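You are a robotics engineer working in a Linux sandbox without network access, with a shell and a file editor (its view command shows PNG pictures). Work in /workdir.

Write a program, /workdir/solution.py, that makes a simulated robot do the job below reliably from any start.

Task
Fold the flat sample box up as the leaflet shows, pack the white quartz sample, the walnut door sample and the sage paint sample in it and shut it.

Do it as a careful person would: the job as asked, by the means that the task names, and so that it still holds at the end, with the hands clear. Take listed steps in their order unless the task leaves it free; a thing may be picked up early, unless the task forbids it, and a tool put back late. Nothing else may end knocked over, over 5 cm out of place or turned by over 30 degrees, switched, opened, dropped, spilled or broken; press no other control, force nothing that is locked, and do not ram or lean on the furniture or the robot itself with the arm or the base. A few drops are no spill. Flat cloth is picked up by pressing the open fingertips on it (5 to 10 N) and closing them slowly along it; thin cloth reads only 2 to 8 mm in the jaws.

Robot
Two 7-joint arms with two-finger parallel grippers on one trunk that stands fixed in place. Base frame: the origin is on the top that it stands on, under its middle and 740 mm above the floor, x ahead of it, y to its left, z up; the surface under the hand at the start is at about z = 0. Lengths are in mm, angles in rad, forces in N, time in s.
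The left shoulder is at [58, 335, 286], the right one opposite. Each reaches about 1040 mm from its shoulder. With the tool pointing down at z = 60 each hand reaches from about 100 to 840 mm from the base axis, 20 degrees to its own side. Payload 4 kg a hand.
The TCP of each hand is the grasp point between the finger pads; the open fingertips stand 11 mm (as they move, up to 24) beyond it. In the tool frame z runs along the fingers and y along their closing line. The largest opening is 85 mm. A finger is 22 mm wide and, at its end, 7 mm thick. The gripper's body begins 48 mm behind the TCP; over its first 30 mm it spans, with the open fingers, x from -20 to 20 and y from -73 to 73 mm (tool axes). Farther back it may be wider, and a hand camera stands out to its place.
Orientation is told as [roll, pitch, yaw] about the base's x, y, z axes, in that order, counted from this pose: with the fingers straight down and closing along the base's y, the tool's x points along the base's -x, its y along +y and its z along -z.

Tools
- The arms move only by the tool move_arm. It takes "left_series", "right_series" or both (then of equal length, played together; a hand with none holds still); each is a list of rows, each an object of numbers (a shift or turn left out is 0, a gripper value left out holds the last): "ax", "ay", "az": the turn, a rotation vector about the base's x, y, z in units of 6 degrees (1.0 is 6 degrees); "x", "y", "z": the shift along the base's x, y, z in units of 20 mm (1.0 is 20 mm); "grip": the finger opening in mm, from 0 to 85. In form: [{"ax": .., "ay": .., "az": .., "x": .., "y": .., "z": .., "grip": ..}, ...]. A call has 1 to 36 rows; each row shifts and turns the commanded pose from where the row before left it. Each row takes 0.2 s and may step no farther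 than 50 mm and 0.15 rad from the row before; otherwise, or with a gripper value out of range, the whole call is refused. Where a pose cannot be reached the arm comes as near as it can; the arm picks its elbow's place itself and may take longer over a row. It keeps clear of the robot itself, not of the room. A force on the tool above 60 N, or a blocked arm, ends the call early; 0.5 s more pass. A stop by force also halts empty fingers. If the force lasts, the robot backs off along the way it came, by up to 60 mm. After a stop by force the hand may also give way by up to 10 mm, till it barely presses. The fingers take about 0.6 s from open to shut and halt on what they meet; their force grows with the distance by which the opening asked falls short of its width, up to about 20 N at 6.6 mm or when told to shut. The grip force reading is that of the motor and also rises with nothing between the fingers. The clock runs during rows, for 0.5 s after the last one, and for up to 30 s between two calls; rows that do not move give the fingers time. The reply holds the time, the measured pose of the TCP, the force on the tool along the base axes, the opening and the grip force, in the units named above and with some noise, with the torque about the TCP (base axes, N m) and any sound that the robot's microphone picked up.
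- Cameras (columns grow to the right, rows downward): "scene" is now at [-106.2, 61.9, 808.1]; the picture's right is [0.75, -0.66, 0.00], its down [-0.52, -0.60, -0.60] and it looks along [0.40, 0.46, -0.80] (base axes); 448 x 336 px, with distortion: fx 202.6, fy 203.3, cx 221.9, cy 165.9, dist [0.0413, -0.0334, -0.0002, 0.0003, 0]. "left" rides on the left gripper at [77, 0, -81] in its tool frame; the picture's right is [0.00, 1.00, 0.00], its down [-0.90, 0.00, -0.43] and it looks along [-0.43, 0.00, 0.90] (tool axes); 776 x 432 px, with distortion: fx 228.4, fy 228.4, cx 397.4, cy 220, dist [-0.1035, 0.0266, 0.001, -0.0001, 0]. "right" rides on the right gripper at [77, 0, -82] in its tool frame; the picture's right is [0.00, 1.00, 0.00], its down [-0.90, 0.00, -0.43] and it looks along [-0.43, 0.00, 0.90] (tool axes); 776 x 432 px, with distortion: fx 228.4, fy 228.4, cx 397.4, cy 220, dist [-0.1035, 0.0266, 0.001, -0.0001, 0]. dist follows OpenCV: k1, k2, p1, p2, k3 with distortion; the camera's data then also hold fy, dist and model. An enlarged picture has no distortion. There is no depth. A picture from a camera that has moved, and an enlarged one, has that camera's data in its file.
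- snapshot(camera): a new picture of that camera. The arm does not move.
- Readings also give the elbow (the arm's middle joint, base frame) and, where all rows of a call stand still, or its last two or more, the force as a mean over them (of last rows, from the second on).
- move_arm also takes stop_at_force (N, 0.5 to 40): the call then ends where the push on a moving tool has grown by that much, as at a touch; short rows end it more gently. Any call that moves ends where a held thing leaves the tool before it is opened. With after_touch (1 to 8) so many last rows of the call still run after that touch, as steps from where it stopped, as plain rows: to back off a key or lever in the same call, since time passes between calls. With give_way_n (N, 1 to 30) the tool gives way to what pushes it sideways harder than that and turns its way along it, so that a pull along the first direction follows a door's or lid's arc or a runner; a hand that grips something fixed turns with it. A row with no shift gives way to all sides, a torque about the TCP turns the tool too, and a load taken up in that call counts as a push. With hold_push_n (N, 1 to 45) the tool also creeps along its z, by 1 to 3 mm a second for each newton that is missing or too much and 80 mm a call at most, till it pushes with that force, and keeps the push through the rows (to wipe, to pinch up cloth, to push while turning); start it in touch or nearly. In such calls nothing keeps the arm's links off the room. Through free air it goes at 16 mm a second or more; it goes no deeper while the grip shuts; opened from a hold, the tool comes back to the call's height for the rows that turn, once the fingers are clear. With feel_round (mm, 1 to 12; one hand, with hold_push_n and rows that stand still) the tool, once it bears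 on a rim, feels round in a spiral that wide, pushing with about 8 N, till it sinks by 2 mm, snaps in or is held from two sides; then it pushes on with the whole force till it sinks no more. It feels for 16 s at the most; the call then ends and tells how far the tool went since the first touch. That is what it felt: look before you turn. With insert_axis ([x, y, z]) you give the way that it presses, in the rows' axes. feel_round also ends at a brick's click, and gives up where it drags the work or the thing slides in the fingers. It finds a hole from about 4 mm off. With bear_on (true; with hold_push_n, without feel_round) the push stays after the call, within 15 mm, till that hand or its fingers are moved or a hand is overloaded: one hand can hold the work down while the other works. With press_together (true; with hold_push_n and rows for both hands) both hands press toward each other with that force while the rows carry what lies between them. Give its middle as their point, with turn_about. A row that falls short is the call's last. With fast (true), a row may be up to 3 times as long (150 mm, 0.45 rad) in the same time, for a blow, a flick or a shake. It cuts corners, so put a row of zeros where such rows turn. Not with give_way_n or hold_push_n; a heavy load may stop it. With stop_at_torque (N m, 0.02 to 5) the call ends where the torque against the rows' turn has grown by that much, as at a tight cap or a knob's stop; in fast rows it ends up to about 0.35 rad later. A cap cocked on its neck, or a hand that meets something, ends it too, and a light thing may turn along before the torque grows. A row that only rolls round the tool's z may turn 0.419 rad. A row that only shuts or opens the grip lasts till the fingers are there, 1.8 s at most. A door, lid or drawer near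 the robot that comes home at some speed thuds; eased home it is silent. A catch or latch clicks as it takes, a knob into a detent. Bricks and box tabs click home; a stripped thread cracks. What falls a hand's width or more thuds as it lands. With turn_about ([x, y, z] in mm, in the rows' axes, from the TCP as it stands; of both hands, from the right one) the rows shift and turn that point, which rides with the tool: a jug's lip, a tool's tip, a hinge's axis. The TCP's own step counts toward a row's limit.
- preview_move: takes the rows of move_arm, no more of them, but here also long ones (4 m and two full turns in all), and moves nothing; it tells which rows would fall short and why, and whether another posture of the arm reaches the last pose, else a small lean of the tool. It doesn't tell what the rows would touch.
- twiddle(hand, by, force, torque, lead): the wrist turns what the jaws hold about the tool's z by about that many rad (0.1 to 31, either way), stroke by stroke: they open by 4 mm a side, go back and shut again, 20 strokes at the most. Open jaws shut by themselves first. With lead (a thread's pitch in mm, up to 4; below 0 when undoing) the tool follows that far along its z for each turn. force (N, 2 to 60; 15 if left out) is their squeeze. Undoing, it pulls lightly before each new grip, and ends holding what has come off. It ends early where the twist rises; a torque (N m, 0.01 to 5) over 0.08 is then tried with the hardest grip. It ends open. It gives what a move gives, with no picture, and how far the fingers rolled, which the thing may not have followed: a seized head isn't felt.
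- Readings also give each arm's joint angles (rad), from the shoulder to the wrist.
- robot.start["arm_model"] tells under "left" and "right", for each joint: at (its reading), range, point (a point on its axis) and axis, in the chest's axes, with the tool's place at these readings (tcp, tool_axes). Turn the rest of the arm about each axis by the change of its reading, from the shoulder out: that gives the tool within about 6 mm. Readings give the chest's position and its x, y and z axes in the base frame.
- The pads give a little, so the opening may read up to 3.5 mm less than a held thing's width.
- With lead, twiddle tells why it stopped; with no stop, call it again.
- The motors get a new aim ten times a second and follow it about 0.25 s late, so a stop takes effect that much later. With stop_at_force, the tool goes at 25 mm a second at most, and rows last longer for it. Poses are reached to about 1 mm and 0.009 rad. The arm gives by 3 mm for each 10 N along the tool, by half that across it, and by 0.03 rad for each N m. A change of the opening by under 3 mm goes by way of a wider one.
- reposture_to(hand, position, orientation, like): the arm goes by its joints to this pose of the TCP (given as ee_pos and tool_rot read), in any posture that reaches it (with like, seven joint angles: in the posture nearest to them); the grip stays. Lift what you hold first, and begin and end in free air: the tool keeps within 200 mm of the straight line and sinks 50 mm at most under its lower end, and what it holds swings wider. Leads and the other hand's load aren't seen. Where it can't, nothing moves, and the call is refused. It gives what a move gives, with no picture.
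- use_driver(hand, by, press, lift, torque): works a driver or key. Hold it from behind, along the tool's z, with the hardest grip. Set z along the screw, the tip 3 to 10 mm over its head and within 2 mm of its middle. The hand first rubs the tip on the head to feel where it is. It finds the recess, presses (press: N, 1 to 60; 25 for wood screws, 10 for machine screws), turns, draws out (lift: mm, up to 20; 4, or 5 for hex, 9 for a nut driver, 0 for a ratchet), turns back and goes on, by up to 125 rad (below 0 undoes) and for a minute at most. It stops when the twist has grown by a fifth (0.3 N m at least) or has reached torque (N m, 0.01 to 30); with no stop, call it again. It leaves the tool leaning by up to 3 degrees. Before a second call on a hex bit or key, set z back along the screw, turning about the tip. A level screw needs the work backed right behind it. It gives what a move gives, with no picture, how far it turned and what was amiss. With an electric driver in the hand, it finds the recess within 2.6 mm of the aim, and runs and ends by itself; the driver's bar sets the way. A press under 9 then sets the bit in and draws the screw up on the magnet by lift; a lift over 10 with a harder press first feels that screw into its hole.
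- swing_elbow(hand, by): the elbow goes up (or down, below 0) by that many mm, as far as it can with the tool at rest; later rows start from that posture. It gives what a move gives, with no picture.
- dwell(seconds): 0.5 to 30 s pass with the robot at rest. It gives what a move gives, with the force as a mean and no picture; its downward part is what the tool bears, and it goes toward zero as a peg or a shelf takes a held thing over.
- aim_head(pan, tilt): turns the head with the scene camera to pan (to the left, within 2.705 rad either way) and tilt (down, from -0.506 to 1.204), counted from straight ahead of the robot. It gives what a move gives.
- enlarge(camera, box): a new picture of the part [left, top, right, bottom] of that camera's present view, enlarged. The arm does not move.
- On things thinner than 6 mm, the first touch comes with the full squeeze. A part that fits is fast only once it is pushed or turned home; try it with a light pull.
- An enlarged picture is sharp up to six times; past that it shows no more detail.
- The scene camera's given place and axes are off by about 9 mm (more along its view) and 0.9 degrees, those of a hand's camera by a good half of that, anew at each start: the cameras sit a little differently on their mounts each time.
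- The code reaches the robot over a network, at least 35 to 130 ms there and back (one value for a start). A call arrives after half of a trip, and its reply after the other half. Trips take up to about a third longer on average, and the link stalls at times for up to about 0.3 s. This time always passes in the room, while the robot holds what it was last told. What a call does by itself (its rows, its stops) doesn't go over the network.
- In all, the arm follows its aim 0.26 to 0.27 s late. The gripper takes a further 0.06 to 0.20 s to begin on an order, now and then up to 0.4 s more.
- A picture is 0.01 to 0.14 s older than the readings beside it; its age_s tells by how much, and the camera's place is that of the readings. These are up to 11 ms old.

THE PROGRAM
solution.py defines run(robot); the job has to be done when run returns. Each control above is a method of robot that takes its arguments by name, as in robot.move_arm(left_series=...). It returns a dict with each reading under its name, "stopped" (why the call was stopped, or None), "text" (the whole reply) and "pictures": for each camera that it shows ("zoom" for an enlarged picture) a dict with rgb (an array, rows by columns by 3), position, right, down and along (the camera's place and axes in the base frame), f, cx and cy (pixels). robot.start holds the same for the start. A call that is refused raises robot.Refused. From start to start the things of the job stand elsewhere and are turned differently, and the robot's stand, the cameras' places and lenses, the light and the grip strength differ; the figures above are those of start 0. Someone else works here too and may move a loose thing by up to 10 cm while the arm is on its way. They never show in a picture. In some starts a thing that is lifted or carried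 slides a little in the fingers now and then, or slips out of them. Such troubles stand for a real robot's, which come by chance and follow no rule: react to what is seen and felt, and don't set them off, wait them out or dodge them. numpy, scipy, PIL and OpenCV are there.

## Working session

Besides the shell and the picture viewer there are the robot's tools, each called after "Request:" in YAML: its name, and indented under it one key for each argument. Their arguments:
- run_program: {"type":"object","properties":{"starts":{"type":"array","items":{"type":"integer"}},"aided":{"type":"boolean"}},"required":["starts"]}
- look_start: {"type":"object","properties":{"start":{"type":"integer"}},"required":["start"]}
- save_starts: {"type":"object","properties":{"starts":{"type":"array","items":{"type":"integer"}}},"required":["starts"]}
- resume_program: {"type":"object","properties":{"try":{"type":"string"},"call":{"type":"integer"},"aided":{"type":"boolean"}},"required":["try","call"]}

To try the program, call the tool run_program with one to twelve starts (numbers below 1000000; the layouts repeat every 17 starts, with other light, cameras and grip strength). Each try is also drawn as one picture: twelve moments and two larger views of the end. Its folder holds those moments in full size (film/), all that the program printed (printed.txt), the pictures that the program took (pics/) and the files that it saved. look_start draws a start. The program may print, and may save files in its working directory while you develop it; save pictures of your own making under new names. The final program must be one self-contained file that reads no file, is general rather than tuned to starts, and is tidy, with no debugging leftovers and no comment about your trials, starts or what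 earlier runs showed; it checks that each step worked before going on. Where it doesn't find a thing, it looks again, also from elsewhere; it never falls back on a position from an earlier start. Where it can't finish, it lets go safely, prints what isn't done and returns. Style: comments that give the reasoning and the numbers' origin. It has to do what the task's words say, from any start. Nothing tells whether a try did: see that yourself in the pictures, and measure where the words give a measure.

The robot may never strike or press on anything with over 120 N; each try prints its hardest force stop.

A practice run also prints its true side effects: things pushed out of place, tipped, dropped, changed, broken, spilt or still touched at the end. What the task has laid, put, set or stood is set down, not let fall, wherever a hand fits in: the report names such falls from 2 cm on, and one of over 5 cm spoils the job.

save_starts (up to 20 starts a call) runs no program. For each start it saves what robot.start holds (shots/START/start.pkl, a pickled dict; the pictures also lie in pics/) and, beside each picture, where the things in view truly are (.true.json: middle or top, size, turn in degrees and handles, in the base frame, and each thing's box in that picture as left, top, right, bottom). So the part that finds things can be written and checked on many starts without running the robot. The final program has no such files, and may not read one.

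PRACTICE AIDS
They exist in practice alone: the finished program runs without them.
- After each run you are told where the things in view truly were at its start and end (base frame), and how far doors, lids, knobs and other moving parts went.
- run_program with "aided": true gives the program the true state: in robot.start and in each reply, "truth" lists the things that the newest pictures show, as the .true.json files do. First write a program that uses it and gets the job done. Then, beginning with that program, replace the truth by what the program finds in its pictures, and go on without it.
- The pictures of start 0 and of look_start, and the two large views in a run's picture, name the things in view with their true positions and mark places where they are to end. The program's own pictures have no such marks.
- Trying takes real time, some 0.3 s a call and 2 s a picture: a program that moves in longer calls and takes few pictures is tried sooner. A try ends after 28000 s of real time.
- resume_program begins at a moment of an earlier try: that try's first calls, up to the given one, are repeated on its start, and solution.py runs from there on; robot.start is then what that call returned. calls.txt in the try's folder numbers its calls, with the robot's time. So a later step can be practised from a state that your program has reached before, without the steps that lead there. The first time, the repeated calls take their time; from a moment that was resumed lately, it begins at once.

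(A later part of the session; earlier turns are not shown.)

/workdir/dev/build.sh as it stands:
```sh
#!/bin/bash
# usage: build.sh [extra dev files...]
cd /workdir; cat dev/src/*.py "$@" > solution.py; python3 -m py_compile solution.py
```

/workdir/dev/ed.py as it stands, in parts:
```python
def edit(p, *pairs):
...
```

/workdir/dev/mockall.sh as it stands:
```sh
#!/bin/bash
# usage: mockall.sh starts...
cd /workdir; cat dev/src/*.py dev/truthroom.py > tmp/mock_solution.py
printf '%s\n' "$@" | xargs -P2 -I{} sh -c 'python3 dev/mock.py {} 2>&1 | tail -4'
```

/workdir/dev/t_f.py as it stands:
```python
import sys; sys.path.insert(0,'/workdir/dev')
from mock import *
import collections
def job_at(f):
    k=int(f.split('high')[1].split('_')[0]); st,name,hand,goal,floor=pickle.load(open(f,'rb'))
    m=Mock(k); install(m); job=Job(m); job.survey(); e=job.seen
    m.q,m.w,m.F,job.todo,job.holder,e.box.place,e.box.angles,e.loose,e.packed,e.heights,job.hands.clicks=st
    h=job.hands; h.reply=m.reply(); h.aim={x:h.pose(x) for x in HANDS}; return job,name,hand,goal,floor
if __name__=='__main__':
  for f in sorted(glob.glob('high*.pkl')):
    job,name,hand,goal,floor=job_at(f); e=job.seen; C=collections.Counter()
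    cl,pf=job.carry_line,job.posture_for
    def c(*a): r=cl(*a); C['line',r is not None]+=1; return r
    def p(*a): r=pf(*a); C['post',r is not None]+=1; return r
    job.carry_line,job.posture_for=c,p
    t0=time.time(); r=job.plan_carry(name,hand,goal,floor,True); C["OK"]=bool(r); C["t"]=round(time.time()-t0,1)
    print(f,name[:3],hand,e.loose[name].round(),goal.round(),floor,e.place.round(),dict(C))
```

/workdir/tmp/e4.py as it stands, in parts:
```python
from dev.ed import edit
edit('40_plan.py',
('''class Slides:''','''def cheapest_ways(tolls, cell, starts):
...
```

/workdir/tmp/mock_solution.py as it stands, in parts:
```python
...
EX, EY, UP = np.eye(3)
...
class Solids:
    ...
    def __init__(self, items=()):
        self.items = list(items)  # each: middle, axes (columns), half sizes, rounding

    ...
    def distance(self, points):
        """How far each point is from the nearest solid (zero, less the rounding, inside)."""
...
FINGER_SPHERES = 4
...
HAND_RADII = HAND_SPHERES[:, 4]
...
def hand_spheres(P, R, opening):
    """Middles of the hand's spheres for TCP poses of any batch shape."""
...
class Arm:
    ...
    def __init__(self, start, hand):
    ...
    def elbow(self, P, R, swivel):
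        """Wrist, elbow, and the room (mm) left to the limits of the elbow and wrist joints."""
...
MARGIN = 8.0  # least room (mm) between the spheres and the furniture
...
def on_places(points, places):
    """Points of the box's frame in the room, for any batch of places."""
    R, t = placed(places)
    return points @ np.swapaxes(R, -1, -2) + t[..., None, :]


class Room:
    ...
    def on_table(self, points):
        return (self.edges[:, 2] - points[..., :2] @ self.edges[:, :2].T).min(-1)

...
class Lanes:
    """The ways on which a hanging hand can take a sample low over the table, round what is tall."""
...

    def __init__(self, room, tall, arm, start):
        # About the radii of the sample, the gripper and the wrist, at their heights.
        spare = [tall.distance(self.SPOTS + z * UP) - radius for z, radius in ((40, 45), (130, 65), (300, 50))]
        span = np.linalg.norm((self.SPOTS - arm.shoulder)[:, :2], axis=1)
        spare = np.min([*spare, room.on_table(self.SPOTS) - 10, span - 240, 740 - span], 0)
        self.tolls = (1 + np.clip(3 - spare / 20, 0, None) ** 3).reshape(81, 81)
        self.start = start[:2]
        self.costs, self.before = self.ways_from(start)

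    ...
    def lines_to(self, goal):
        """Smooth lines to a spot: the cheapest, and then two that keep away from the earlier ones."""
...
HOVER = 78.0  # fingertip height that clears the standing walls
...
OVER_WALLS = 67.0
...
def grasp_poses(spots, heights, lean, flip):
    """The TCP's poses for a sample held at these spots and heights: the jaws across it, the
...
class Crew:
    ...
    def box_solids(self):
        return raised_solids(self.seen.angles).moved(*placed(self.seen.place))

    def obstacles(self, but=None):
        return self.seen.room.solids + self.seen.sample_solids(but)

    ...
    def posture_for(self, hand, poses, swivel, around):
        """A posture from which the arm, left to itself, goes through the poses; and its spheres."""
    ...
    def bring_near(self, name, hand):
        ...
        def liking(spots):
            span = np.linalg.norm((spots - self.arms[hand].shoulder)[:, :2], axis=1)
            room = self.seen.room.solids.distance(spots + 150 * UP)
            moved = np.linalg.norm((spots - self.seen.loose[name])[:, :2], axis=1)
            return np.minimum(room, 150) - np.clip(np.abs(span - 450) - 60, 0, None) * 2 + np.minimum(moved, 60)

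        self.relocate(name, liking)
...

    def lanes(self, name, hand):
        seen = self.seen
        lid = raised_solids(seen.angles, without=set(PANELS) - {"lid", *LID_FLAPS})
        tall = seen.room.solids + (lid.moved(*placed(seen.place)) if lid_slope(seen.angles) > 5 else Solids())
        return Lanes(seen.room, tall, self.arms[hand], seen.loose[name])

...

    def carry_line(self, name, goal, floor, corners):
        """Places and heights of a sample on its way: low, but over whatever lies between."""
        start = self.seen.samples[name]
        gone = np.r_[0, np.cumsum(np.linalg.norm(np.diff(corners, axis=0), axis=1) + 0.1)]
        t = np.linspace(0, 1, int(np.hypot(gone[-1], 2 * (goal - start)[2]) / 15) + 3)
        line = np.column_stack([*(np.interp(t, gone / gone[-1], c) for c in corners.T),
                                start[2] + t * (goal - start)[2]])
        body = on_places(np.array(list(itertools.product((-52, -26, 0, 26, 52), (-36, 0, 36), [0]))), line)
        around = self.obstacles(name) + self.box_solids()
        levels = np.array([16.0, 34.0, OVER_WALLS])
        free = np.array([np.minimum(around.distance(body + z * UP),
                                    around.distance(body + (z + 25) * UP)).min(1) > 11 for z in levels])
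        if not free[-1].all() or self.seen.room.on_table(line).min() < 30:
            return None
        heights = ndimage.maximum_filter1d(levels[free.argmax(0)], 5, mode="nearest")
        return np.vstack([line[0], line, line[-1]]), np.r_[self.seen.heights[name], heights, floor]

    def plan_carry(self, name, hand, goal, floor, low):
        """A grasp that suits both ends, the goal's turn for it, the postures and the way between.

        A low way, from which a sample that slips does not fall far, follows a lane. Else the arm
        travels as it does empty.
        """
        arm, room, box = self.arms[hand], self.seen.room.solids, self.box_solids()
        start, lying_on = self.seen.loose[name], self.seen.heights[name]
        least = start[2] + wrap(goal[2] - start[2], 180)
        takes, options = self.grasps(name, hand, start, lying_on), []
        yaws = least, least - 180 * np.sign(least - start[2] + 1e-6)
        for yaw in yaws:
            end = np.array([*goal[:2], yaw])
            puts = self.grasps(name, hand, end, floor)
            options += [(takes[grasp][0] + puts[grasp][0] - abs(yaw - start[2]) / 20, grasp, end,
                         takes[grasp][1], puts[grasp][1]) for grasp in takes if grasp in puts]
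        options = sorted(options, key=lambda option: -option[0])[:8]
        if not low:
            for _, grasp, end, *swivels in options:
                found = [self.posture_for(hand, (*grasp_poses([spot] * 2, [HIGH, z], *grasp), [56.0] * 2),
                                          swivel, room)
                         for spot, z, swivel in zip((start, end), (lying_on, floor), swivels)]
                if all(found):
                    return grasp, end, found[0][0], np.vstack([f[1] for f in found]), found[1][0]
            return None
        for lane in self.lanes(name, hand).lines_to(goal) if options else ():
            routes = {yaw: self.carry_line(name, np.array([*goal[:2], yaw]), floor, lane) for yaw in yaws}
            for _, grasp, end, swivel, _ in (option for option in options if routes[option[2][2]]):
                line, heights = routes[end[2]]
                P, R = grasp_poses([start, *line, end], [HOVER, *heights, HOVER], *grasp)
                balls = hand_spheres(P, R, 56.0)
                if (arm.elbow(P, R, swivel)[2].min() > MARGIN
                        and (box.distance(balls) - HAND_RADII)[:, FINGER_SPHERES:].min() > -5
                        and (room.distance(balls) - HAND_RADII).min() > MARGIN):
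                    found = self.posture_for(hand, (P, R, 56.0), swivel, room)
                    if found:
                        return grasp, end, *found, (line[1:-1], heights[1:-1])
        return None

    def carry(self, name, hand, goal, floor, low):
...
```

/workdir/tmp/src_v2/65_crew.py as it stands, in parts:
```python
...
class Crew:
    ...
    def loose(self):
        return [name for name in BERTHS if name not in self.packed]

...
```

View /workdir/tmp/m.png

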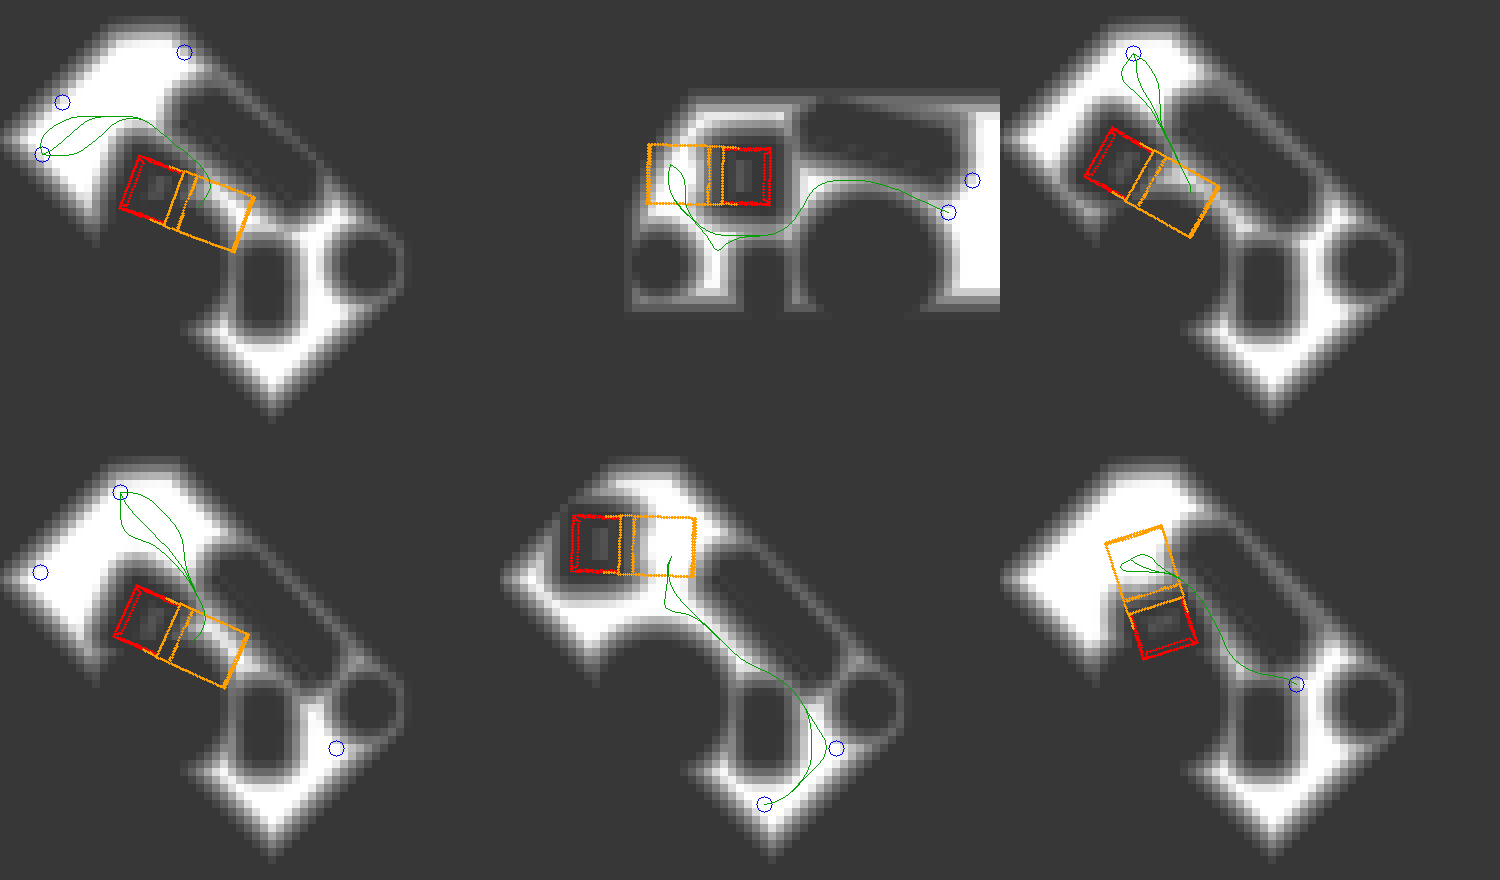

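```bash
cd /workdir; ls runs/063_start30 runs | head -120 | tr '\n' ' '; grep -n "OVER_WALLS\b.*=\|^HIGH\|^HOVER" dev/src/*.py; grep -il "fell\|fall" runs/063*/*.txt | head; cat dev/src/45_strokes.py | sed -n 395,476p
```

```text
runs: 002_start3 003_start1 004_start11 005_start16 006_start5 007_start5 008_start3 009_start3 010_start3 011_start3 012_start3 013_start3 014_start3 015_start3 016_start3 017_start3 018_start9 019_start4 019_start9 020_start4 020_start9 021_start9 022_start9 023_start9 024_start9 025_start9 026_start9 027_start9 028_start9 029_start9 030_start9 031_start9 032_start9 033_start9 034_start4 034_start9 035_start5 035_start9 036_start9 037_start9 038_start0 038_start9 039_start9 040_start9 041_start9 042_start9 043_start9 044_start9 045_start9 046_start9 047_start9 048_start9 049_start9 050_start9 051_start9 052_start9 053_start9 054_start9 055_start9 056_start9 057_start9 058_start9 060_start1 060_start11 060_start2 060_start6 061_start0 061_start11 061_start2 061_start4 061_start7 061_start9 062_start4 063_start30 063_start34 063_start35 063_start36 063_start37 063_start38 063_start39 063_start40 063_start42 063_start45 063_start46 063_start49  runs/063_start30: calls.txt data.pkl film film.png log.txt pics printed.txt solution.py dev/src/45_strokes.py:5:HOVER = 78.0  # fingertip height that clears the standing walls
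dev/src/45_strokes.py:369:OVER_WALLS = 67.0
dev/src/45_strokes.py:370:HIGH = 120.0  # a sample is lifted this far if there is no low way for it
dev/src/65_crew.py:640:                hands.must_move(hand, *grasp_poses([held], [OVER_WALLS], *grasp), step=18.0)
dev/src/65_crew.py:649:                hands.must_move(hand, *grasp_poses([held], [OVER_WALLS], *grasp), step=18.0)
runs/063_start36/log.txt
runs/063_start37/log.txt


def sight_ways(lens, target, distances):
    """Poses in which a hand's camera has the target in the part of its view above the fingers."""
    def make(heading, lean, distance):
        R = turn(UP, heading) @ turn(EY, lean) @ TOOL_DOWN
        P = target - R @ (lens + distance * turn(EY, -15) @ UP)
        return [P, P], [R, R], [85, 85]

    return Ways(make, [((distance - distances[0]) / 12 + (15 - lean) * 0.3, (heading, lean, distance))
                       for distance in distances for heading in range(0, 360, 30)
                       for lean in (15, -3, -20, -35)])


def pack_step(name, angles, workers=HANDS):
    work = grasp_ways(BERTHS[name], CARD, 56.0, raised_solids(angles))
    return Step(work, None, [angles], outline("floor"), workers=workers)


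def after(kind, name, angles):
    """The angles that a step is expected to leave."""
    rest = {"side": 90, "ear": 90, "front wall": 42, "wing": 98, "flap": 80}
    if kind == "crease":
        ears = {ear: -41 for ear in EARS if PANELS[ear][0] == name}
        return {**angles, name: rest[kind_of(name)], **ears}
    if kind == "ear":
        return {**angles, name: rest["ear"], PANELS[name][0]: 81}
    return {**angles, **{
        "stand": {name: 89},
        "roll": dict.fromkeys(ROLL + EARS[::2], 90), "lift": {name: 13}, "upright": {name: 36},
        "seat": {}, "pack": {}, "shut": {"back wall": 90, "lid": 90}}[kind]}


def outcomes(kind, name, angles):
    """For the hinges that a step turns, rows of the settings that it may leave, well done or not.

    From one setting to the next, the panel's edge moves by 3 to 4 mm.
    """
    def row(hinge, low, high, step=4.0):
        return [{hinge: angle} for angle in np.arange(low, high, step)]

    if kind in ("roll", "seat"):
        rolled = {"front wall": 90, "wall top": 84, "inner wall": 95}
        return [[{hinge: share * angle for hinge, angle in rolled.items()} for share in np.linspace(0.2, 1, 50)]]
    if kind in ("lift", "upright"):
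        return [row(name, 0, 70, 1.0)]
    if kind == "shut":
        # Unless its flap is in, the lid springs back, and so does the back wall.
        slopes_ = np.arange(26, 184, 1.3)
        walls = np.interp(slopes_, [26, 52, 102, 140], [26, 52, 52, 90])
        return [[{"back wall": wall, "lid": slope - wall} for wall, slope in zip(walls, slopes_)]]
    if kind == "ear":
        return [row(PANELS[name][0], 66, 102), row(name, -60, 120)]
    if kind == "pack":
        return []
    if name in ROLL:
        return [row(name, 0, 70, 2.0), row("wall top", 0, 44)]
    return [row(name, 0, 165 if name.endswith("side") else 125)] + [row(ear, -60, 10) for ear in EARS if PANELS[ear][0] == name and kind == "crease"]


def shortfall(kind, name, angles):
    """By how many degrees a step's fold is less than the steps after it need."""
    if kind == "shut":
        return 175 - angles["back wall"] - angles.get("lid", 0)
    least = {"side": 75, "front wall": 24, "flap": 68, "wing": 86,
             "ear": 82, "stand": 86, "roll": 80, "seat": 0, "lift": 8, "upright": 26}
    return least[kind_of(name) if kind == "crease" else kind] - angles.get(name, 0)


def all_outcomes(angles):
    """Rows of settings for every hinge that has been folded, each round its last known one."""
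    return [[{name: angles[name] + by} for by in np.arange(-40, 41, 4.0)]
            for name in PANELS if abs(angles.get(name, 0)) > 8]


TRAY_STEPS = [("crease", "right side"), ("crease", "left side"), ("ear", "right back ear"),
              ("ear", "right front ear"), ("stand", "right side"), ("ear", "left front ear"),
              ("ear", "left back ear"), ("stand", "left side"), ("crease", "front wall"),
              ("roll", "front wall"), ("seat", "front wall")]
LID_STEPS = [("crease", name) for name in LID_FLAPS] + [("lift", "back wall"),
                                                         ("upright", "back wall")]
STEPS = TRAY_STEPS + LID_STEPS + [("pack", name) for name in BERTHS] + [("shut", "lid")]
```

```bash
cd /workdir; sed -n 362,395p dev/src/45_strokes.py; cat > /tmp/e.py <<'EOF'
from dev.ed import edit
edit('40_plan.py',
(('''    def __init__(self, room, tall, arm, start):''','''        self.start = start[:2]
'''),
'''    def __init__(self, room, box, arm, start):
        # About the radii of the sample, the gripper and the wrist, at their heights.
        spare = [room.solids.distance(self.SPOTS + z * UP) - radius
                 for z, radius in ((40, 50), (130, 70), (300, 55))]
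        span = np.linalg.norm((self.SPOTS - arm.shoulder)[:, :2], axis=1)
        spare = np.min([*spare, room.on_table(self.SPOTS) - 10, span - 240, 740 - span], 0)
        climb = np.max([z * (box.distance(self.SPOTS + z * UP) < 65) for z in range(60, 260, 20)], 0)
        self.tolls = (1 + np.clip(3 - spare / 20, 0, None) ** 3 + (climb / 80) ** 3).reshape(81, 81)
        self.start = start[:2]
'''))
edit('65_crew.py',
(('''    def lanes(self, name, hand):''','''seen.loose[name])

    def in_box'''),
'''    def lanes(self, name, hand):
        return Lanes(self.seen.room, self.box_solids(), self.arms[hand], self.seen.loose[name])

    def in_box'''),
(('''    def carry_line(self''','''np.r_[self.seen.heights[name], heights, floor]
'''),
'''    def carry_line(self, name, goal, lane, grasp):
        """Places and heights of a sample on its way: low, but over whatever lies between."""
        start, box = self.seen.loose[name], self.box_solids()
        gone = np.r_[0, np.cumsum(np.linalg.norm(np.diff(lane, axis=0), axis=1) + 0.1)]
        t = np.linspace(0, 1, int(np.hypot(gone[-1], 2 * (goal - start)[2]) / 15) + 3)
        line = np.column_stack([*(np.interp(t, gone / gone[-1], c) for c in lane.T),
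                                start[2] + t * (goal - start)[2]])
        body = on_places(np.array(list(itertools.product((-52, -26, 0, 26, 52), (-36, 0, 36), (0, 25)))), line)
        balls = hand_spheres(*grasp_poses(line, np.zeros(len(line)), *grasp), 56.0)
        around, levels = self.obstacles(name) + box, np.r_[16, 34, OVER_WALLS + np.arange(0, 160, 20)]
        free = np.array([(around.distance(body + z * UP).min(1) > 11)
                         & ((box.distance(balls + z * UP) - HAND_RADII)[:, FINGER_SPHERES:].min(1) > -5)
                         for z in levels])
        if not free[-1].all() or self.seen.room.on_table(line).min() < 30:
            return None
        return line, ndimage.maximum_filter1d(levels[(~np.minimum.accumulate(free[::-1])).sum(0)], 5)
'''),
(('''        for lane in self.lanes(name, hand).lines_to(goal) if options else ():''','''(line[1:-1], heights[1:-1])
        return None
'''),
'''        routes = []
        for lane in self.lanes(name, hand).lines_to(goal) if options else ():
            for score, grasp, end, swivel, _ in options:
                route = self.carry_line(name, end, lane, grasp)
                if route:
                    risk = np.clip(route[1] - OVER_WALLS, 0, None).sum() / 20 + len(route[1]) / 3
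                    routes.append((score - risk, grasp, end, swivel, route))
        for _, grasp, end, swivel, (line, heights) in sorted(routes, key=lambda route: -route[0]):
            P, R = grasp_poses([start, start, *line, end, end],
                               [HOVER, lying_on, *heights, floor, HOVER], *grasp)
            if (arm.elbow(P, R, swivel)[2].min() > MARGIN
                    and (room.distance(hand_spheres(P, R, 56.0)) - HAND_RADII).min() > MARGIN):
                found = self.posture_for(hand, (P, R, 56.0), swivel, room)
                if found:
                    return grasp, end, *found, (line, heights)
        return None
'''),
("room, box = self.arms[hand], self.seen.room.solids, self.box_solids()\n        start, lying_on", "room = self.arms[hand], self.seen.room.solids\n        start, lying_on"),
('''        yaws = least, least - 180 * np.sign(least - start[2] + 1e-6)
        for yaw in yaws:''','''        for yaw in least, least - 180 * np.sign(least - start[2] + 1e-6):'''))
EOF
dev/py /tmp/e.py; sed -i 's/C\["OK"\]=bool(r);/C["OK"]=r and int(r[-1][1].max());/' dev/t_f.py; cat dev/src/*.py dev/truthroom.py > tmp/mock_solution.py; time python3 dev/t_f.py
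```

```text
# The samples, measured in pictures; and their places in the box (x, y, turn). The first lies
# across at the back, where the gap between the ears leaves room for a finger. That keeps all
# three 10 mm from where the lid's flap and wings come down, with a finger's room between them.
SAMPLE_HALF = np.array([50.0, 24.0, 10.0])
BERTHS = {"white quartz sample": np.array([-56.0, 0.0, 90.0]),
          "walnut door sample": np.array([25.0, -32.0, 0.0]),
          "sage paint sample": np.array([25.0, 32.0, 0.0])}
OVER_WALLS = 67.0
HIGH = 120.0  # a sample is lifted this far if there is no low way for it


def sample_solid(spot):
    return solid((*spot[:2], SAMPLE_HALF[2]), SAMPLE_HALF, turn(UP, spot[2]))


def grasp_poses(spots, heights, lean, flip):
    """The TCP's poses for a sample held at these spots and heights: the jaws across it, the
    fingertips 5 mm above its underside."""
    R = turn(UP, 90 - 90 * flip) @ turn(EY, lean) @ TOOL_DOWN
    P = (5 + abs(R[2, 0]) * TIP_HALF[0]) * UP - tip_reach(48) * R[:, 2]
    turned, shift = placed(spots)
    return turned @ P + shift + np.outer(heights, UP), turned @ R


def grasp_ways(spot, floor, opening, beside):
    """Ways to take a sample up from a spot, or to put it down there.

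    In the box the hand leans little, and the spheres round its knuckles, which stand out beyond
    them, may graze a wall.
    """
    leans, room = ((0, -14, 14), -4.0) if floor else ((0, -14, 14, -28, 28), 0.0)
    return Ways(lambda *grasp: (*grasp_poses([spot] * 2, [floor + HOVER, floor], *grasp), [opening] * 2),
                [(abs(lean) * 0.5, (lean, flip)) for lean in leans for flip in (1, -1)], beside, room)
Traceback (most recent call last):
  File "/workdir/dev/t_f.py", line 2, in <module>
    from mock import *
  File "/workdir/dev/mock.py", line 6, in <module>
    G = {'__name__': 'solution'}; exec(compile(src, '/workdir/tmp/mock_solution.py', 'exec'), G); globals().update({k: v for k, v in G.items() if k != '__name__'})
                                       ~~~~~~~^^^^^^^^^^^^^^^^^^^^^^^^^^^^^^^^^^^^^^^^^^^^^^
  File "/workdir/tmp/mock_solution.py", line 2648
    def in_boxseen.loose[name])
                              ^
SyntaxError: unmatched ')'

real	0m0.103s
user	0m0.079s
sys	0m0.024s
```

```bash
cd /workdir; cat dev/ed.py; cat > /tmp/e.py <<'EOF'
from dev.ed import edit
edit('40_plan.py',('''        self.start = start[:2]
        self.start = start[:2]
''','''        self.start = start[:2]
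'''))
edit('65_crew.py',('''    def in_boxseen.loose[name])

''',''),
('''np.r_[self.seen.heights[name], heights, floor]
''',''),
('''(line[1:-1], heights[1:-1])
        return None
''',''))
EOF
dev/py /tmp/e.py; cat dev/src/*.py dev/truthroom.py > tmp/mock_solution.py; time python3 dev/t_f.py; grep -n "def carry_line" -A75 dev/src/65_crew.py
```

```text
def edit(p, *pairs):
    p='/workdir/dev/src/'+p if '/' not in p else p
    s=open(p).read()
    for a,b in pairs:
        if isinstance(a,tuple):
            i=s.index(a[0]); j=s.index(a[1],i) if a[1] else len(s); s=s[:i]+b+s[j:]
        else:
            assert a in s,(p,a); s=s.replace(a,b)
    open(p,'w').write(s)
high0_0.pkl whi left [404. 691.  27.] [239. 204. -21.] 3.0 [ 219.  152. -111.] {('line', True): 12, ('post', False): 1, ('post', True): 1, 'OK': 187, 't': 0.4}
high0_1.pkl wal left [ 567.  629. -105.] [ 180.  140. -111.] 3.0 [ 219.  152. -111.] {('line', True): 12, ('post', True): 1, 'OK': 167, 't': 0.3}
high0_2.pkl sag left [ 725.  250. -166.] [ 240.  117. -111.] 3.0 [ 219.  152. -111.] {('line', True): 24, ('post', True): 1, 'OK': 147, 't': 0.4}
high1_0.pkl whi right [ 94. 168. -63.] [ 350. -600.  -63.] 0.0 [ 121. -169.   86.] {('line', True): 21, ('post', True): 1, 'OK': 34, 't': 0.3}
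high1_1.pkl wal right [  3. 200.  96.] [ 475. -600.   96.] 0.0 [ 121. -169.   86.] {('line', True): 18, ('post', False): 3, ('post', True): 1, 'OK': 16, 't': 0.6}
high1_2.pkl whi right [ 350. -600.  -63.] [278. 133. -42.] 3.0 [ 241.   91. -132.] {('line', True): 24, ('post', True): 1, 'OK': 87, 't': 0.5}
high1_3.pkl wal right [ 475. -600.   96.] [ 200.   93. -132.] 3.0 [ 241.   91. -132.] {('line', True): 24, ('post', True): 1, 'OK': 87, 't': 0.5}
high1_4.pkl sag right [ 475. -750.  117.] [ 248.   51. -132.] 3.0 [ 241.   91. -132.] {('line', True): 24, ('post', True): 1, 'OK': 67, 't': 0.5}
high3_0.pkl wal right [ 225. -575.  144.] [ 375.  291. -272.] 3.0 [ 342.  267. -272.] {('line', True): 18, ('post', False): 1, ('post', True): 1, 'OK': 67, 't': 0.5}
high3_1.pkl sag right [ 325. -650.  -93.] [ 311.  293. -272.] 3.0 [ 342.  267. -272.] {('line', True): 24, ('post', False): 18, 'OK': None, 't': 2.8}
high5_0.pkl whi left [ 450.  725. -139.] [299. 317. -30.] 3.0 [ 271.  268. -120.] {('line', True): 12, ('post', False): 1, ('post', True): 1, 'OK': 147, 't': 0.4}
high5_1.pkl sag left [ 720.  407. -128.] [ 287.  230. -120.] 3.0 [ 271.  268. -120.] {('line', True): 24, ('post', False): 11, ('post', True): 1, 'OK': 167, 't': 1.2}
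high6_0.pkl sag left [477. 319.  21.] [ -75. -225.   21.] 0.0 [195. 233.  43.] {('line', True): 24, ('post', True): 1, 'OK': 147, 't': 0.3}
high6_1.pkl whi left [ 725.  450. -107.] [258. 224. -25.] 3.0 [ 235.  173. -115.] {('line', True): 6, ('post', False): 1, ('post', True): 1, 'OK': 147, 't': 0.3}
high6_2.pkl wal left [ 475.  700. -173.] [-250.    0. -173.] 0.0 [ 235.  173. -115.] {('line', True): 24, ('post', False): 12, 'OK': None, 't': 2.2}
high6_3.pkl wal left [-250.    0. -173.] [522. 289. -92.] 3.0 [555. 313. -92.] {('line', True): 24, ('post', False): 6, 'OK': None, 't': 1.1}
high6_4.pkl sag left [ -75. -225.   21.] [586. 287. -92.] 3.0 [555. 313. -92.] {('line', True): 24, ('post', True): 1, 'OK': 147, 't': 0.5}
high8_0.pkl sag left [547. 380.  72.] [ 125. -100.   72.] 0.0 [301. 419.  55.] {('line', True): 24, ('post', True): 1, 'OK': 67, 't': 0.3}
high8_1.pkl sag left [ 125. -100.   72.] [515. 417.  17.] 3.0 [501. 379.  17.] {('line', True): 24, ('post', True): 1, 'OK': 207, 't': 0.5}
514:    def carry_line(self, name, goal, lane, grasp):
515-        """Places and heights of a sample on its way: low, but over whatever lies between."""
516-        start, box = self.seen.loose[name], self.box_solids()
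517-        gone = np.r_[0, np.cumsum(np.linalg.norm(np.diff(lane, axis=0), axis=1) + 0.1)]
518-        t = np.linspace(0, 1, int(np.hypot(gone[-1], 2 * (goal - start)[2]) / 15) + 3)
519-        line = np.column_stack([*(np.interp(t, gone / gone[-1], c) for c in lane.T),
520-                                start[2] + t * (goal - start)[2]])
521-        body = on_places(np.array(list(itertools.product((-52, -26, 0, 26, 52), (-36, 0, 36), (0, 25)))), line)
522-        balls = hand_spheres(*grasp_poses(line, np.zeros(len(line)), *grasp), 56.0)
523-        around, levels = self.obstacles(name) + box, np.r_[16, 34, OVER_WALLS + np.arange(0, 160, 20)]
524-        free = np.array([(around.distance(body + z * UP).min(1) > 11)
525-                         & ((box.distance(balls + z * UP) - HAND_RADII)[:, FINGER_SPHERES:].min(1) > -5)
526-                         for z in levels])
527-        if not free[-1].all() or self.seen.room.on_table(line).min() < 30:
528-            return None
529-        return line, ndimage.maximum_filter1d(levels[(~np.minimum.accumulate(free[::-1])).sum(0)], 5)
530-
531-    def plan_carry(self, name, hand, goal, floor, low):
532-        """A grasp that suits both ends, the goal's turn for it, the postures and the way between.
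533-
534-        A low way, from which a sample that slips does not fall far, follows a lane. Else the arm
535-        travels as it does empty.
536-        """
537-        arm, room = self.arms[hand], self.seen.room.solids
538-        start, lying_on = self.seen.loose[name], self.seen.heights[name]
539-        least = start[2] + wrap(goal[2] - start[2], 180)
540-        takes, options = self.grasps(name, hand, start, lying_on), []
541-        for yaw in least, least - 180 * np.sign(least - start[2] + 1e-6):
542-            end = np.array([*goal[:2], yaw])
543-            puts = self.grasps(name, hand, end, floor)
544-            options += [(takes[grasp][0] + puts[grasp][0] - abs(yaw - start[2]) / 20, grasp, end,
545-                         takes[grasp][1], puts[grasp][1]) for grasp in takes if grasp in puts]
546-        options = sorted(options, key=lambda option: -option[0])[:8]
547-        if not low:
548-            for _, grasp, end, *swivels in options:
549-                found = [self.posture_for(hand, (*grasp_poses([spot] * 2, [HIGH, z], *grasp), [56.0] * 2),
550-                                          swivel, room)
551-                         for spot, z, swivel in zip((start, end), (lying_on, floor), swivels)]
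552-                if all(found):
553-                    return grasp, end, found[0][0], np.vstack([f[1] for f in found]), found[1][0]
554-            return None
555-        routes = []
556-        for lane in self.lanes(name, hand).lines_to(goal) if options else ():
557-            for score, grasp, end, swivel, _ in options:
558-                route = self.carry_line(name, end, lane, grasp)
559-                if route:
560-                    risk = np.clip(route[1] - OVER_WALLS, 0, None).sum() / 20 + len(route[1]) / 3
561-                    routes.append((score - risk, grasp, end, swivel, route))
562-        for _, grasp, end, swivel, (line, heights) in sorted(routes, key=lambda route: -route[0]):
563-            P, R = grasp_poses([start, start, *line, end, end],
564-                               [HOVER, lying_on, *heights, floor, HOVER], *grasp)
565-            if (arm.elbow(P, R, swivel)[2].min() > MARGIN
566-                    and (room.distance(hand_spheres(P, R, 56.0)) - HAND_RADII).min() > MARGIN):
567-                found = self.posture_for(hand, (P, R, 56.0), swivel, room)
568-                if found:
569-                    return grasp, end, *found, (line, heights)
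570-        return None
571-
572-    def carry(self, name, hand, goal, floor, low):
573-        """Takes a sample to `goal` on a floor of that height; False if this hand cannot."""
574-        plan = self.plan_carry(name, hand, goal, floor, low)
575-        if not plan:
576-            return False
577-        grasp, end, posture, swept, between = plan
578-        hands, seen = self.hands, self.seen
579-        self.let_go()
580-        self.make_way(OTHER[hand], swept[::2])
581-        self.go_to(hand, posture, self.opening_for(name, seen.loose[name]))
582-        spot = self.take_up(name, hand, grasp)
583-        try:
584-            if low:
585-                line, heights = between
586-                hands.must_move(hand, *grasp_poses([spot, *line[1:]], heights, *grasp), step=18.0)
587-            else:
588-                hands.must_move(hand, *grasp_poses([spot], [HIGH], *grasp), step=25.0)
589-                seen.loose[name] = end
real	0m14.603s
user	0m14.544s
sys	0m0.056s
```

```bash
cd /workdir; time dev/mockall.sh 0 3 6 8 2>&1 | cut -c1-700
```

```text
0 cr2r cr37 (sal) [503,-52,-51]l ea131l ea148l st170l ea183l ea202r st244r cr251l ro288l se331l cr353 [262,47,-156]l cr412l cr454r li491l up531l pa579 (whl) pa618 (wal) pa650 (sal) sh690l The box is folded, packed and shut. calls 330 cpu 38
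3 cr2 (wal)r cr73 (whr) (sal) [342,-13,-324]l ea205l ea229l st248l ea263l ea307r st374r cr398l ro439 (whr) (wal) (sar) [362,267,-287]l se610l cr641r cr681r cr724r li773r up810r pa860 (whr) pa898 (wal) pa944 (sar) sh976l The box is folded, packed and shut. calls 477 cpu 69
6 cr2r cr39 (wal) (sal) [515,72,-32]l ea149 !!the arms cannot get at it [472,-83,-122] (whl)l ea261l st287l ea294r ea343l st379r cr406r ro425r se467r cr494 [288,44,-160]l cr563l cr597r li635l up667l pa712 (whl) pa747 (wal) (war) pa829 (sal) sh870l The box is folded, packed and shut. calls 422 cpu 61
8 cr2 (whl)r cr73 (sal) [537,-55,-28]l ea158l ea175l st197l ea208l ea231r st271r cr306l ro340l se383l cr406 [622,86,-28]r cr453r cr488l li536l up585r pa649 (whl) pa677 (wal) pa702 (sal) sh726l The box is folded, packed and shut. calls 359 cpu 35
real	1m45.909s
user	3m19.988s
sys	0m3.849s
```

```bash
cd /workdir; cat dev/t_mem.py; dev/build.sh dev/watch.py; free -m
```

```text
from dev.lib import *
import tracemalloc, resource
rss=lambda: resource.getrusage(0).ru_maxrss//1024
print('import',rss())
D=[d for d in load('063',35) if d['tag']=='view'][:6]; e=eyes_for(D); print('data',rss())
tracemalloc.start()
def T(n,f):
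    tracemalloc.reset_peak(); t=time.time(); r=f(); c,p=tracemalloc.get_traced_memory(); print(n,c>>20,p>>20,rss(),round(time.time()-t,1)); return r
V=T('views',lambda:[view_of(e,d) for d in D])
T('leaflet',lambda:e.find_leaflet(V)); T('blank',lambda:e.find_blank(V)); T('room',lambda:e.find_room(V,20.))
arms=e.hands.arms; ang={'right side':90}
s=T('slides',lambda:Slides(e.room,arms,ang,np.array([200,100,90.]),Solids([sample_solid([400,0,0])])))
               total        used        free      shared  buff/cache   available
Mem:            3987         379        3520          13         317        3607
Swap:              0           0           0
```

```bash
cd /workdir; sed -i "s/T('blank',lambda:e.find_blank(V)); T('room',lambda:e.find_room(V,20.))/T('room',lambda:e.find_room(V,20.)); T('blank',lambda:e.find_blank(V))/" dev/t_mem.py; head -20 dev/lib.py; dev/py dev/t_mem.py
```

```text
import os; os.environ['OMP_NUM_THREADS']=os.environ['OPENBLAS_NUM_THREADS']='1'
import glob, json, pickle, sys, time
G={}; exec(compile(''.join(open(f).read() for f in sorted(glob.glob('/workdir/dev/src/*.py')))+open('/workdir/dev/truthroom.py').read(),'all.py','exec'),G); globals().update(G)
np.set_printoptions(suppress=True, precision=1, linewidth=200)
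SHOTS=sorted(int(k.split('/')[-2]) for k in glob.glob('/workdir/shots/*/'))
def shot(k):
    s=pickle.load(open(f'/workdir/shots/{k}/start.pkl','rb')); T={}
    for f in glob.glob(f'/workdir/shots/{k}/pics/*.true.json'):
        for x in json.load(open(f))['things']: T[x['name']]=x
    return s,T
def sheet(tiles,cols,name='m'):
    h=max(t.shape[0] for t in tiles); w=max(t.shape[1] for t in tiles); W=np.zeros((h*((len(tiles)+cols-1)//cols),w*cols,3),np.uint8)
    for i,t in enumerate(tiles): W[i//cols*h:i//cols*h+t.shape[0], i%cols*w:i%cols*w+t.shape[1]]=t
    cv2.imwrite(f'/workdir/tmp/{name}.png',W[...,::-1])
def dots(im,view,P,c,s=1,r=0):
    for u,v in view.project(np.array(P,float).reshape(-1,3)): cv2.circle(im,(int(round((u+.5)*s-.5)),int(round((v+.5)*s-.5))),r,c,-1)
def load(run,k):
    out=[]
    with open(f'/workdir/runs/{run}_start{k}/data.pkl','rb') as f:
        while True:
import 93
data 98
views 35 65 171 0.2
leaflet 40 110 218 7.4
room 45 54 218 0.4
blank 40 68 218 6.4
slides 49 110 234 1.6
```

Request:
run_program:
  starts: [50,51,52,53,54,55,56,57,58,59,60,61]
  aided: true

```text
start 50: the program ran to its end; ended at 1269 s after 596 calls; force stops 0; side effects: none; picture: runs/064_start50/film.png
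truly, at the start (base frame, mm): flat sample box middle [251.0, 425.0, 2.0], turned 122.0 degrees; white quartz sample middle [517.0, 691.0, 10.0], turned 177.0 degrees; flat sample box inside top [250.0, 424.0, 3.0], turned 122.0 degrees; walnut door sample middle [585.0, 461.0, 10.0], turned -92.0 degrees; sage paint sample middle [583.0, 306.0, 10.0], turned -66.0 degrees; sample box leaflet middle [331.0, 9.0, 133.0], turned -131.0 degrees; flat sample box inner wall middle [404.0, 520.0, 2.0], turned to 0.0 degrees (shut 90.0, open 0.0); flat sample box wall top middle [379.0, 505.0, 2.0], turned to -0.0 degrees (shut 90.0, open 0.0); flat sample box front wall middle [355.0, 490.0, 2.0], turned to -0.0 degrees (shut 90.0, open 0.0); flat sample box left front ear middle [417.0, 391.0, 2.0], turned to -0.0 degrees (shut 90.0, open 0.0); flat sample box right front ear middle [293.0, 589.0, 2.0], turned to -0.0 degrees (shut 90.0, open 0.0); flat sample box left side middle [313.0, 326.0, 2.0], turned to 0.0 degrees (shut 90.0, open 0.0); flat sample box right side middle [189.0, 524.0, 2.0], turned to 0.0 degrees (shut 90.0, open 0.0); flat sample box back wall middle [148.0, 360.0, 2.0], turned to -0.0 degrees (shut 90.0, open 0.0); flat sample box left back ear middle [210.0, 261.0, 2.0], turned to 0.0 degrees (shut 90.0, open 0.0); flat sample box right back ear middle [86.0, 460.0, 2.0], turned to 0.0 degrees (shut 90.0, open 0.0)
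truly, at the end (base frame, mm): flat sample box middle [526.0, 385.0, 2.0], turned 98.0 degrees; white quartz sample middle [477.0, 376.0, 13.0], turned 97.0 degrees; flat sample box inside top [524.0, 385.0, 3.0], turned 98.0 degrees; walnut door sample middle [554.0, 358.0, 13.0], turned -173.0 degrees; sage paint sample middle [551.0, 426.0, 13.0], turned 7.0 degrees; flat sample box lid flap middle [442.0, 373.0, 239.0], turned to -5.6 degrees (shut 90.0, open 0.0); flat sample box wall top middle [619.0, 398.0, 52.0], turned to 91.5 degrees (shut 90.0, open 0.0); flat sample box inner wall middle [615.0, 398.0, 27.0], turned to 87.7 degrees (shut 90.0, open 0.0); flat sample box front wall middle [622.0, 399.0, 27.0], turned to 89.5 degrees (shut 90.0, open 0.0); flat sample box right lid wing middle [427.0, 455.0, 128.0], turned to 102.5 degrees (shut 90.0, open 0.0); flat sample box lid middle [418.0, 370.0, 129.0], turned to 54.2 degrees (shut 90.0, open 0.0); flat sample box right side middle [513.0, 475.0, 27.0], turned to 91.5 degrees (shut 90.0, open 0.0); flat sample box left lid wing middle [450.0, 290.0, 128.0], turned to 99.8 degrees (shut 90.0, open 0.0); flat sample box left side middle [539.0, 295.0, 27.0], turned to 91.5 degrees (shut 90.0, open 0.0); flat sample box right back ear middle [424.0, 434.0, 26.0], turned to 88.3 degrees (shut 90.0, open 0.0); flat sample box left back ear middle [442.0, 310.0, 26.0], turned to 88.3 degrees (shut 90.0, open 0.0)
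truly, parts that move: flat sample box inner wall turns from 90 (shut) to 0 (open) degrees: 0 at the start, 0 to 109.5 on the way, 87.7 at the end; flat sample box wall top turns from 90 (shut) to 0 (open) degrees: -0 at the start, -0 to 94.3 on the way, 91.5 at the end; flat sample box front wall turns from 90 (shut) to 0 (open) degrees: -0 at the start, -0 to 90 on the way, 89.5 at the end; flat sample box left front ear turns from 90 (shut) to 0 (open) degrees: -0 at the start, -74.9 to 158.7 on the way, 89.6 at the end; flat sample box right front ear turns from 90 (shut) to 0 (open) degrees: -0 at the start, -78 to 157.6 on the way, 89.6 at the end; flat sample box left side turns from 90 (shut) to 0 (open) degrees: 0 at the start, 0 to 159.9 on the way, 91.5 at the end; flat sample box right side turns from 90 (shut) to 0 (open) degrees: 0 at the start, 0 to 160.8 on the way, 91.5 at the end; flat sample box back wall turns from 90 (shut) to 0 (open) degrees: -0 at the start, -0.4 to 88.4 on the way, 69.2 at the end
The box is folded, packed and shut.

start 51: the program ran to its end; ended at 1159 s after 571 calls; force stops 0; side effects: none; picture: runs/064_start51/film.png
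truly, at the start (base frame, mm): flat sample box middle [279.0, 312.0, 2.0], turned 122.0 degrees; white quartz sample middle [404.0, 691.0, 10.0], turned 27.0 degrees; flat sample box inside top [277.0, 311.0, 3.0], turned 122.0 degrees; walnut door sample middle [567.0, 629.0, 10.0], turned -105.0 degrees; sage paint sample middle [572.0, 338.0, 10.0], turned -166.0 degrees; sample box leaflet middle [433.0, 34.0, 133.0], turned -127.0 degrees; flat sample box inner wall middle [431.0, 407.0, 2.0], turned to 0.0 degrees (shut 90.0, open 0.0); flat sample box right front ear middle [321.0, 476.0, 2.0], turned to -0.0 degrees (shut 90.0, open 0.0); flat sample box wall top middle [407.0, 392.0, 2.0], turned to -0.0 degrees (shut 90.0, open 0.0); flat sample box front wall middle [383.0, 377.0, 2.0], turned to -0.0 degrees (shut 90.0, open 0.0); flat sample box left side middle [341.0, 213.0, 2.0], turned to 0.0 degrees (shut 90.0, open 0.0); flat sample box left back ear middle [238.0, 148.0, 2.0], turned to 0.0 degrees (shut 90.0, open 0.0); flat sample box left front ear middle [445.0, 277.0, 2.0], turned to -0.0 degrees (shut 90.0, open 0.0); flat sample box right side middle [217.0, 411.0, 2.0], turned to 0.0 degrees (shut 90.0, open 0.0); flat sample box left lid wing middle [130.0, 93.0, 2.0], turned to 0.0 degrees (shut 90.0, open 0.0); flat sample box back wall middle [175.0, 247.0, 2.0], turned to -0.0 degrees (shut 90.0, open 0.0)
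truly, at the end (base frame, mm): flat sample box middle [248.0, 161.0, 2.0], turned -24.0 degrees; flat sample box wall top middle [209.0, 76.0, 53.0], turned to 88.4 degrees (shut 90.0, open 0.0); flat sample box lid flap middle [213.0, 84.0, 37.0], turned to 88.6 degrees (shut 90.0, open 0.0); flat sample box lid middle [251.0, 168.0, 55.0], turned to 90.8 degrees (shut 90.0, open 0.0); flat sample box inner wall middle [211.0, 79.0, 28.0], turned to 90.8 degrees (shut 90.0, open 0.0); flat sample box front wall middle [208.0, 73.0, 27.0], turned to 89.4 degrees (shut 90.0, open 0.0); flat sample box left lid wing middle [173.0, 199.0, 36.0], turned to 99.7 degrees (shut 90.0, open 0.0); flat sample box right lid wing middle [326.0, 129.0, 36.0], turned to 98.8 degrees (shut 90.0, open 0.0); flat sample box left side middle [165.0, 199.0, 27.0], turned to 91.1 degrees (shut 90.0, open 0.0); flat sample box right side middle [331.0, 123.0, 27.0], turned to 89.7 degrees (shut 90.0, open 0.0); flat sample box back wall middle [288.0, 250.0, 27.0], turned to 87.4 degrees (shut 90.0, open 0.0); flat sample box right back ear middle [344.0, 220.0, 27.0], turned to 89.4 degrees (shut 90.0, open 0.0); sample box leaflet middle [433.0, 34.0, 133.0], turned -127.0 degrees
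truly, parts that move: flat sample box inner wall turns from 90 (shut) to 0 (open) degrees: 0 at the start, 0 to 108.7 on the way, 90.8 at the end; flat sample box right front ear turns from 90 (shut) to 0 (open) degrees: -0 at the start, -77.7 to 159.7 on the way, 89.6 at the end; flat sample box wall top turns from 90 (shut) to 0 (open) degrees: -0 at the start, -0 to 98 on the way, 88.4 at the end; flat sample box front wall turns from 90 (shut) to 0 (open) degrees: -0 at the start, -0 to 90.5 on the way, 89.4 at the end; flat sample box left side turns from 90 (shut) to 0 (open) degrees: 0 at the start, 0 to 160.3 on the way, 91.1 at the end; flat sample box left back ear turns from 90 (shut) to 0 (open) degrees: 0 at the start, -76.1 to 155.3 on the way, 90 at the end; flat sample box left front ear turns from 90 (shut) to 0 (open) degrees: -0 at the start, -76.1 to 161.4 on the way, 89.6 at the end; flat sample box right side turns from 90 (shut) to 0 (open) degrees: 0 at the start, 0 to 160.8 on the way, 89.7 at the end
The box is folded, packed and shut.

start 52: the program ran to its end; ended at 1518 s after 737 calls; force stops 5, the hardest at 85 N; side effects: none; picture: runs/064_start52/film.png
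truly, at the start (base frame, mm): flat sample box middle [121.0, -169.0, 2.0], turned 176.0 degrees; white quartz sample middle [94.0, 168.0, 10.0], turned -63.0 degrees; flat sample box inside top [121.0, -170.0, 3.0], turned 176.0 degrees; walnut door sample middle [3.0, 200.0, 10.0], turned 96.0 degrees; sage paint sample middle [273.0, 34.0, 10.0], turned 117.0 degrees; sample box leaflet middle [359.0, -283.0, 133.0], turned -92.0 degrees; flat sample box left front ear middle [246.0, -55.0, 2.0], turned to -0.0 degrees (shut 90.0, open 0.0); flat sample box left side middle [238.0, -177.0, 2.0], turned to 0.0 degrees (shut 90.0, open 0.0); flat sample box left back ear middle [230.0, -298.0, 2.0], turned to 0.0 degrees (shut 90.0, open 0.0)
truly, at the end (base frame, mm): flat sample box middle [374.0, 290.0, 2.0], turned 143.0 degrees; white quartz sample middle [420.0, -581.0, 13.0], turned -55.0 degrees; flat sample box inside top [373.0, 289.0, 3.0], turned 143.0 degrees; walnut door sample middle [-50.0, 125.0, 10.0], turned -175.0 degrees; sage paint sample middle [-50.0, -251.0, 10.0], turned -63.0 degrees; sample box leaflet middle [341.0, -762.0, 133.0], turned -87.0 degrees
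truly, parts that move: flat sample box left front ear turns from 90 (shut) to 0 (open) degrees: -0 at the start, -69.2 to 149.2 on the way, 89.6 at the end; flat sample box left side turns from 90 (shut) to 0 (open) degrees: 0 at the start, 0 to 159.4 on the way, 89.8 at the end; flat sample box left back ear turns from 90 (shut) to 0 (open) degrees: 0 at the start, -73.1 to 152.5 on the way, 88.5 at the end; flat sample box back wall turns from 90 (shut) to 0 (open) degrees: -0 at the start, -1.9 to 88.5 on the way, 35.6 at the end; flat sample box left lid wing turns from 90 (shut) to 0 (open) degrees: 0 at the start, 0 to 172 on the way, 99.5 at the end; flat sample box lid turns from 90 (shut) to 0 (open) degrees: 0 at the start, -3.4 to 10.2 on the way, -0.6 at the end; flat sample box front wall turns from 90 (shut) to 0 (open) degrees: -0 at the start, -0 to 90.5 on the way, 89.4 at the end; flat sample box wall top turns from 90 (shut) to 0 (open) degrees: -0 at the start, -0 to 98.1 on the way, 88.4 at the end
Gave up: the right hand was stopped: stopped in row 4 (right hand): the force on the tool passed its limit at 85 N (the readings are from after the stop); the commanded pose is now the measured one. Not done: pack white quartz sample, pack walnut door sample, pack sage paint sample, shut lid.

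start 53: the program ran to its end; ended at 1414 s after 689 calls; force stops 0; side effects: none; picture: runs/064_start53/film.png
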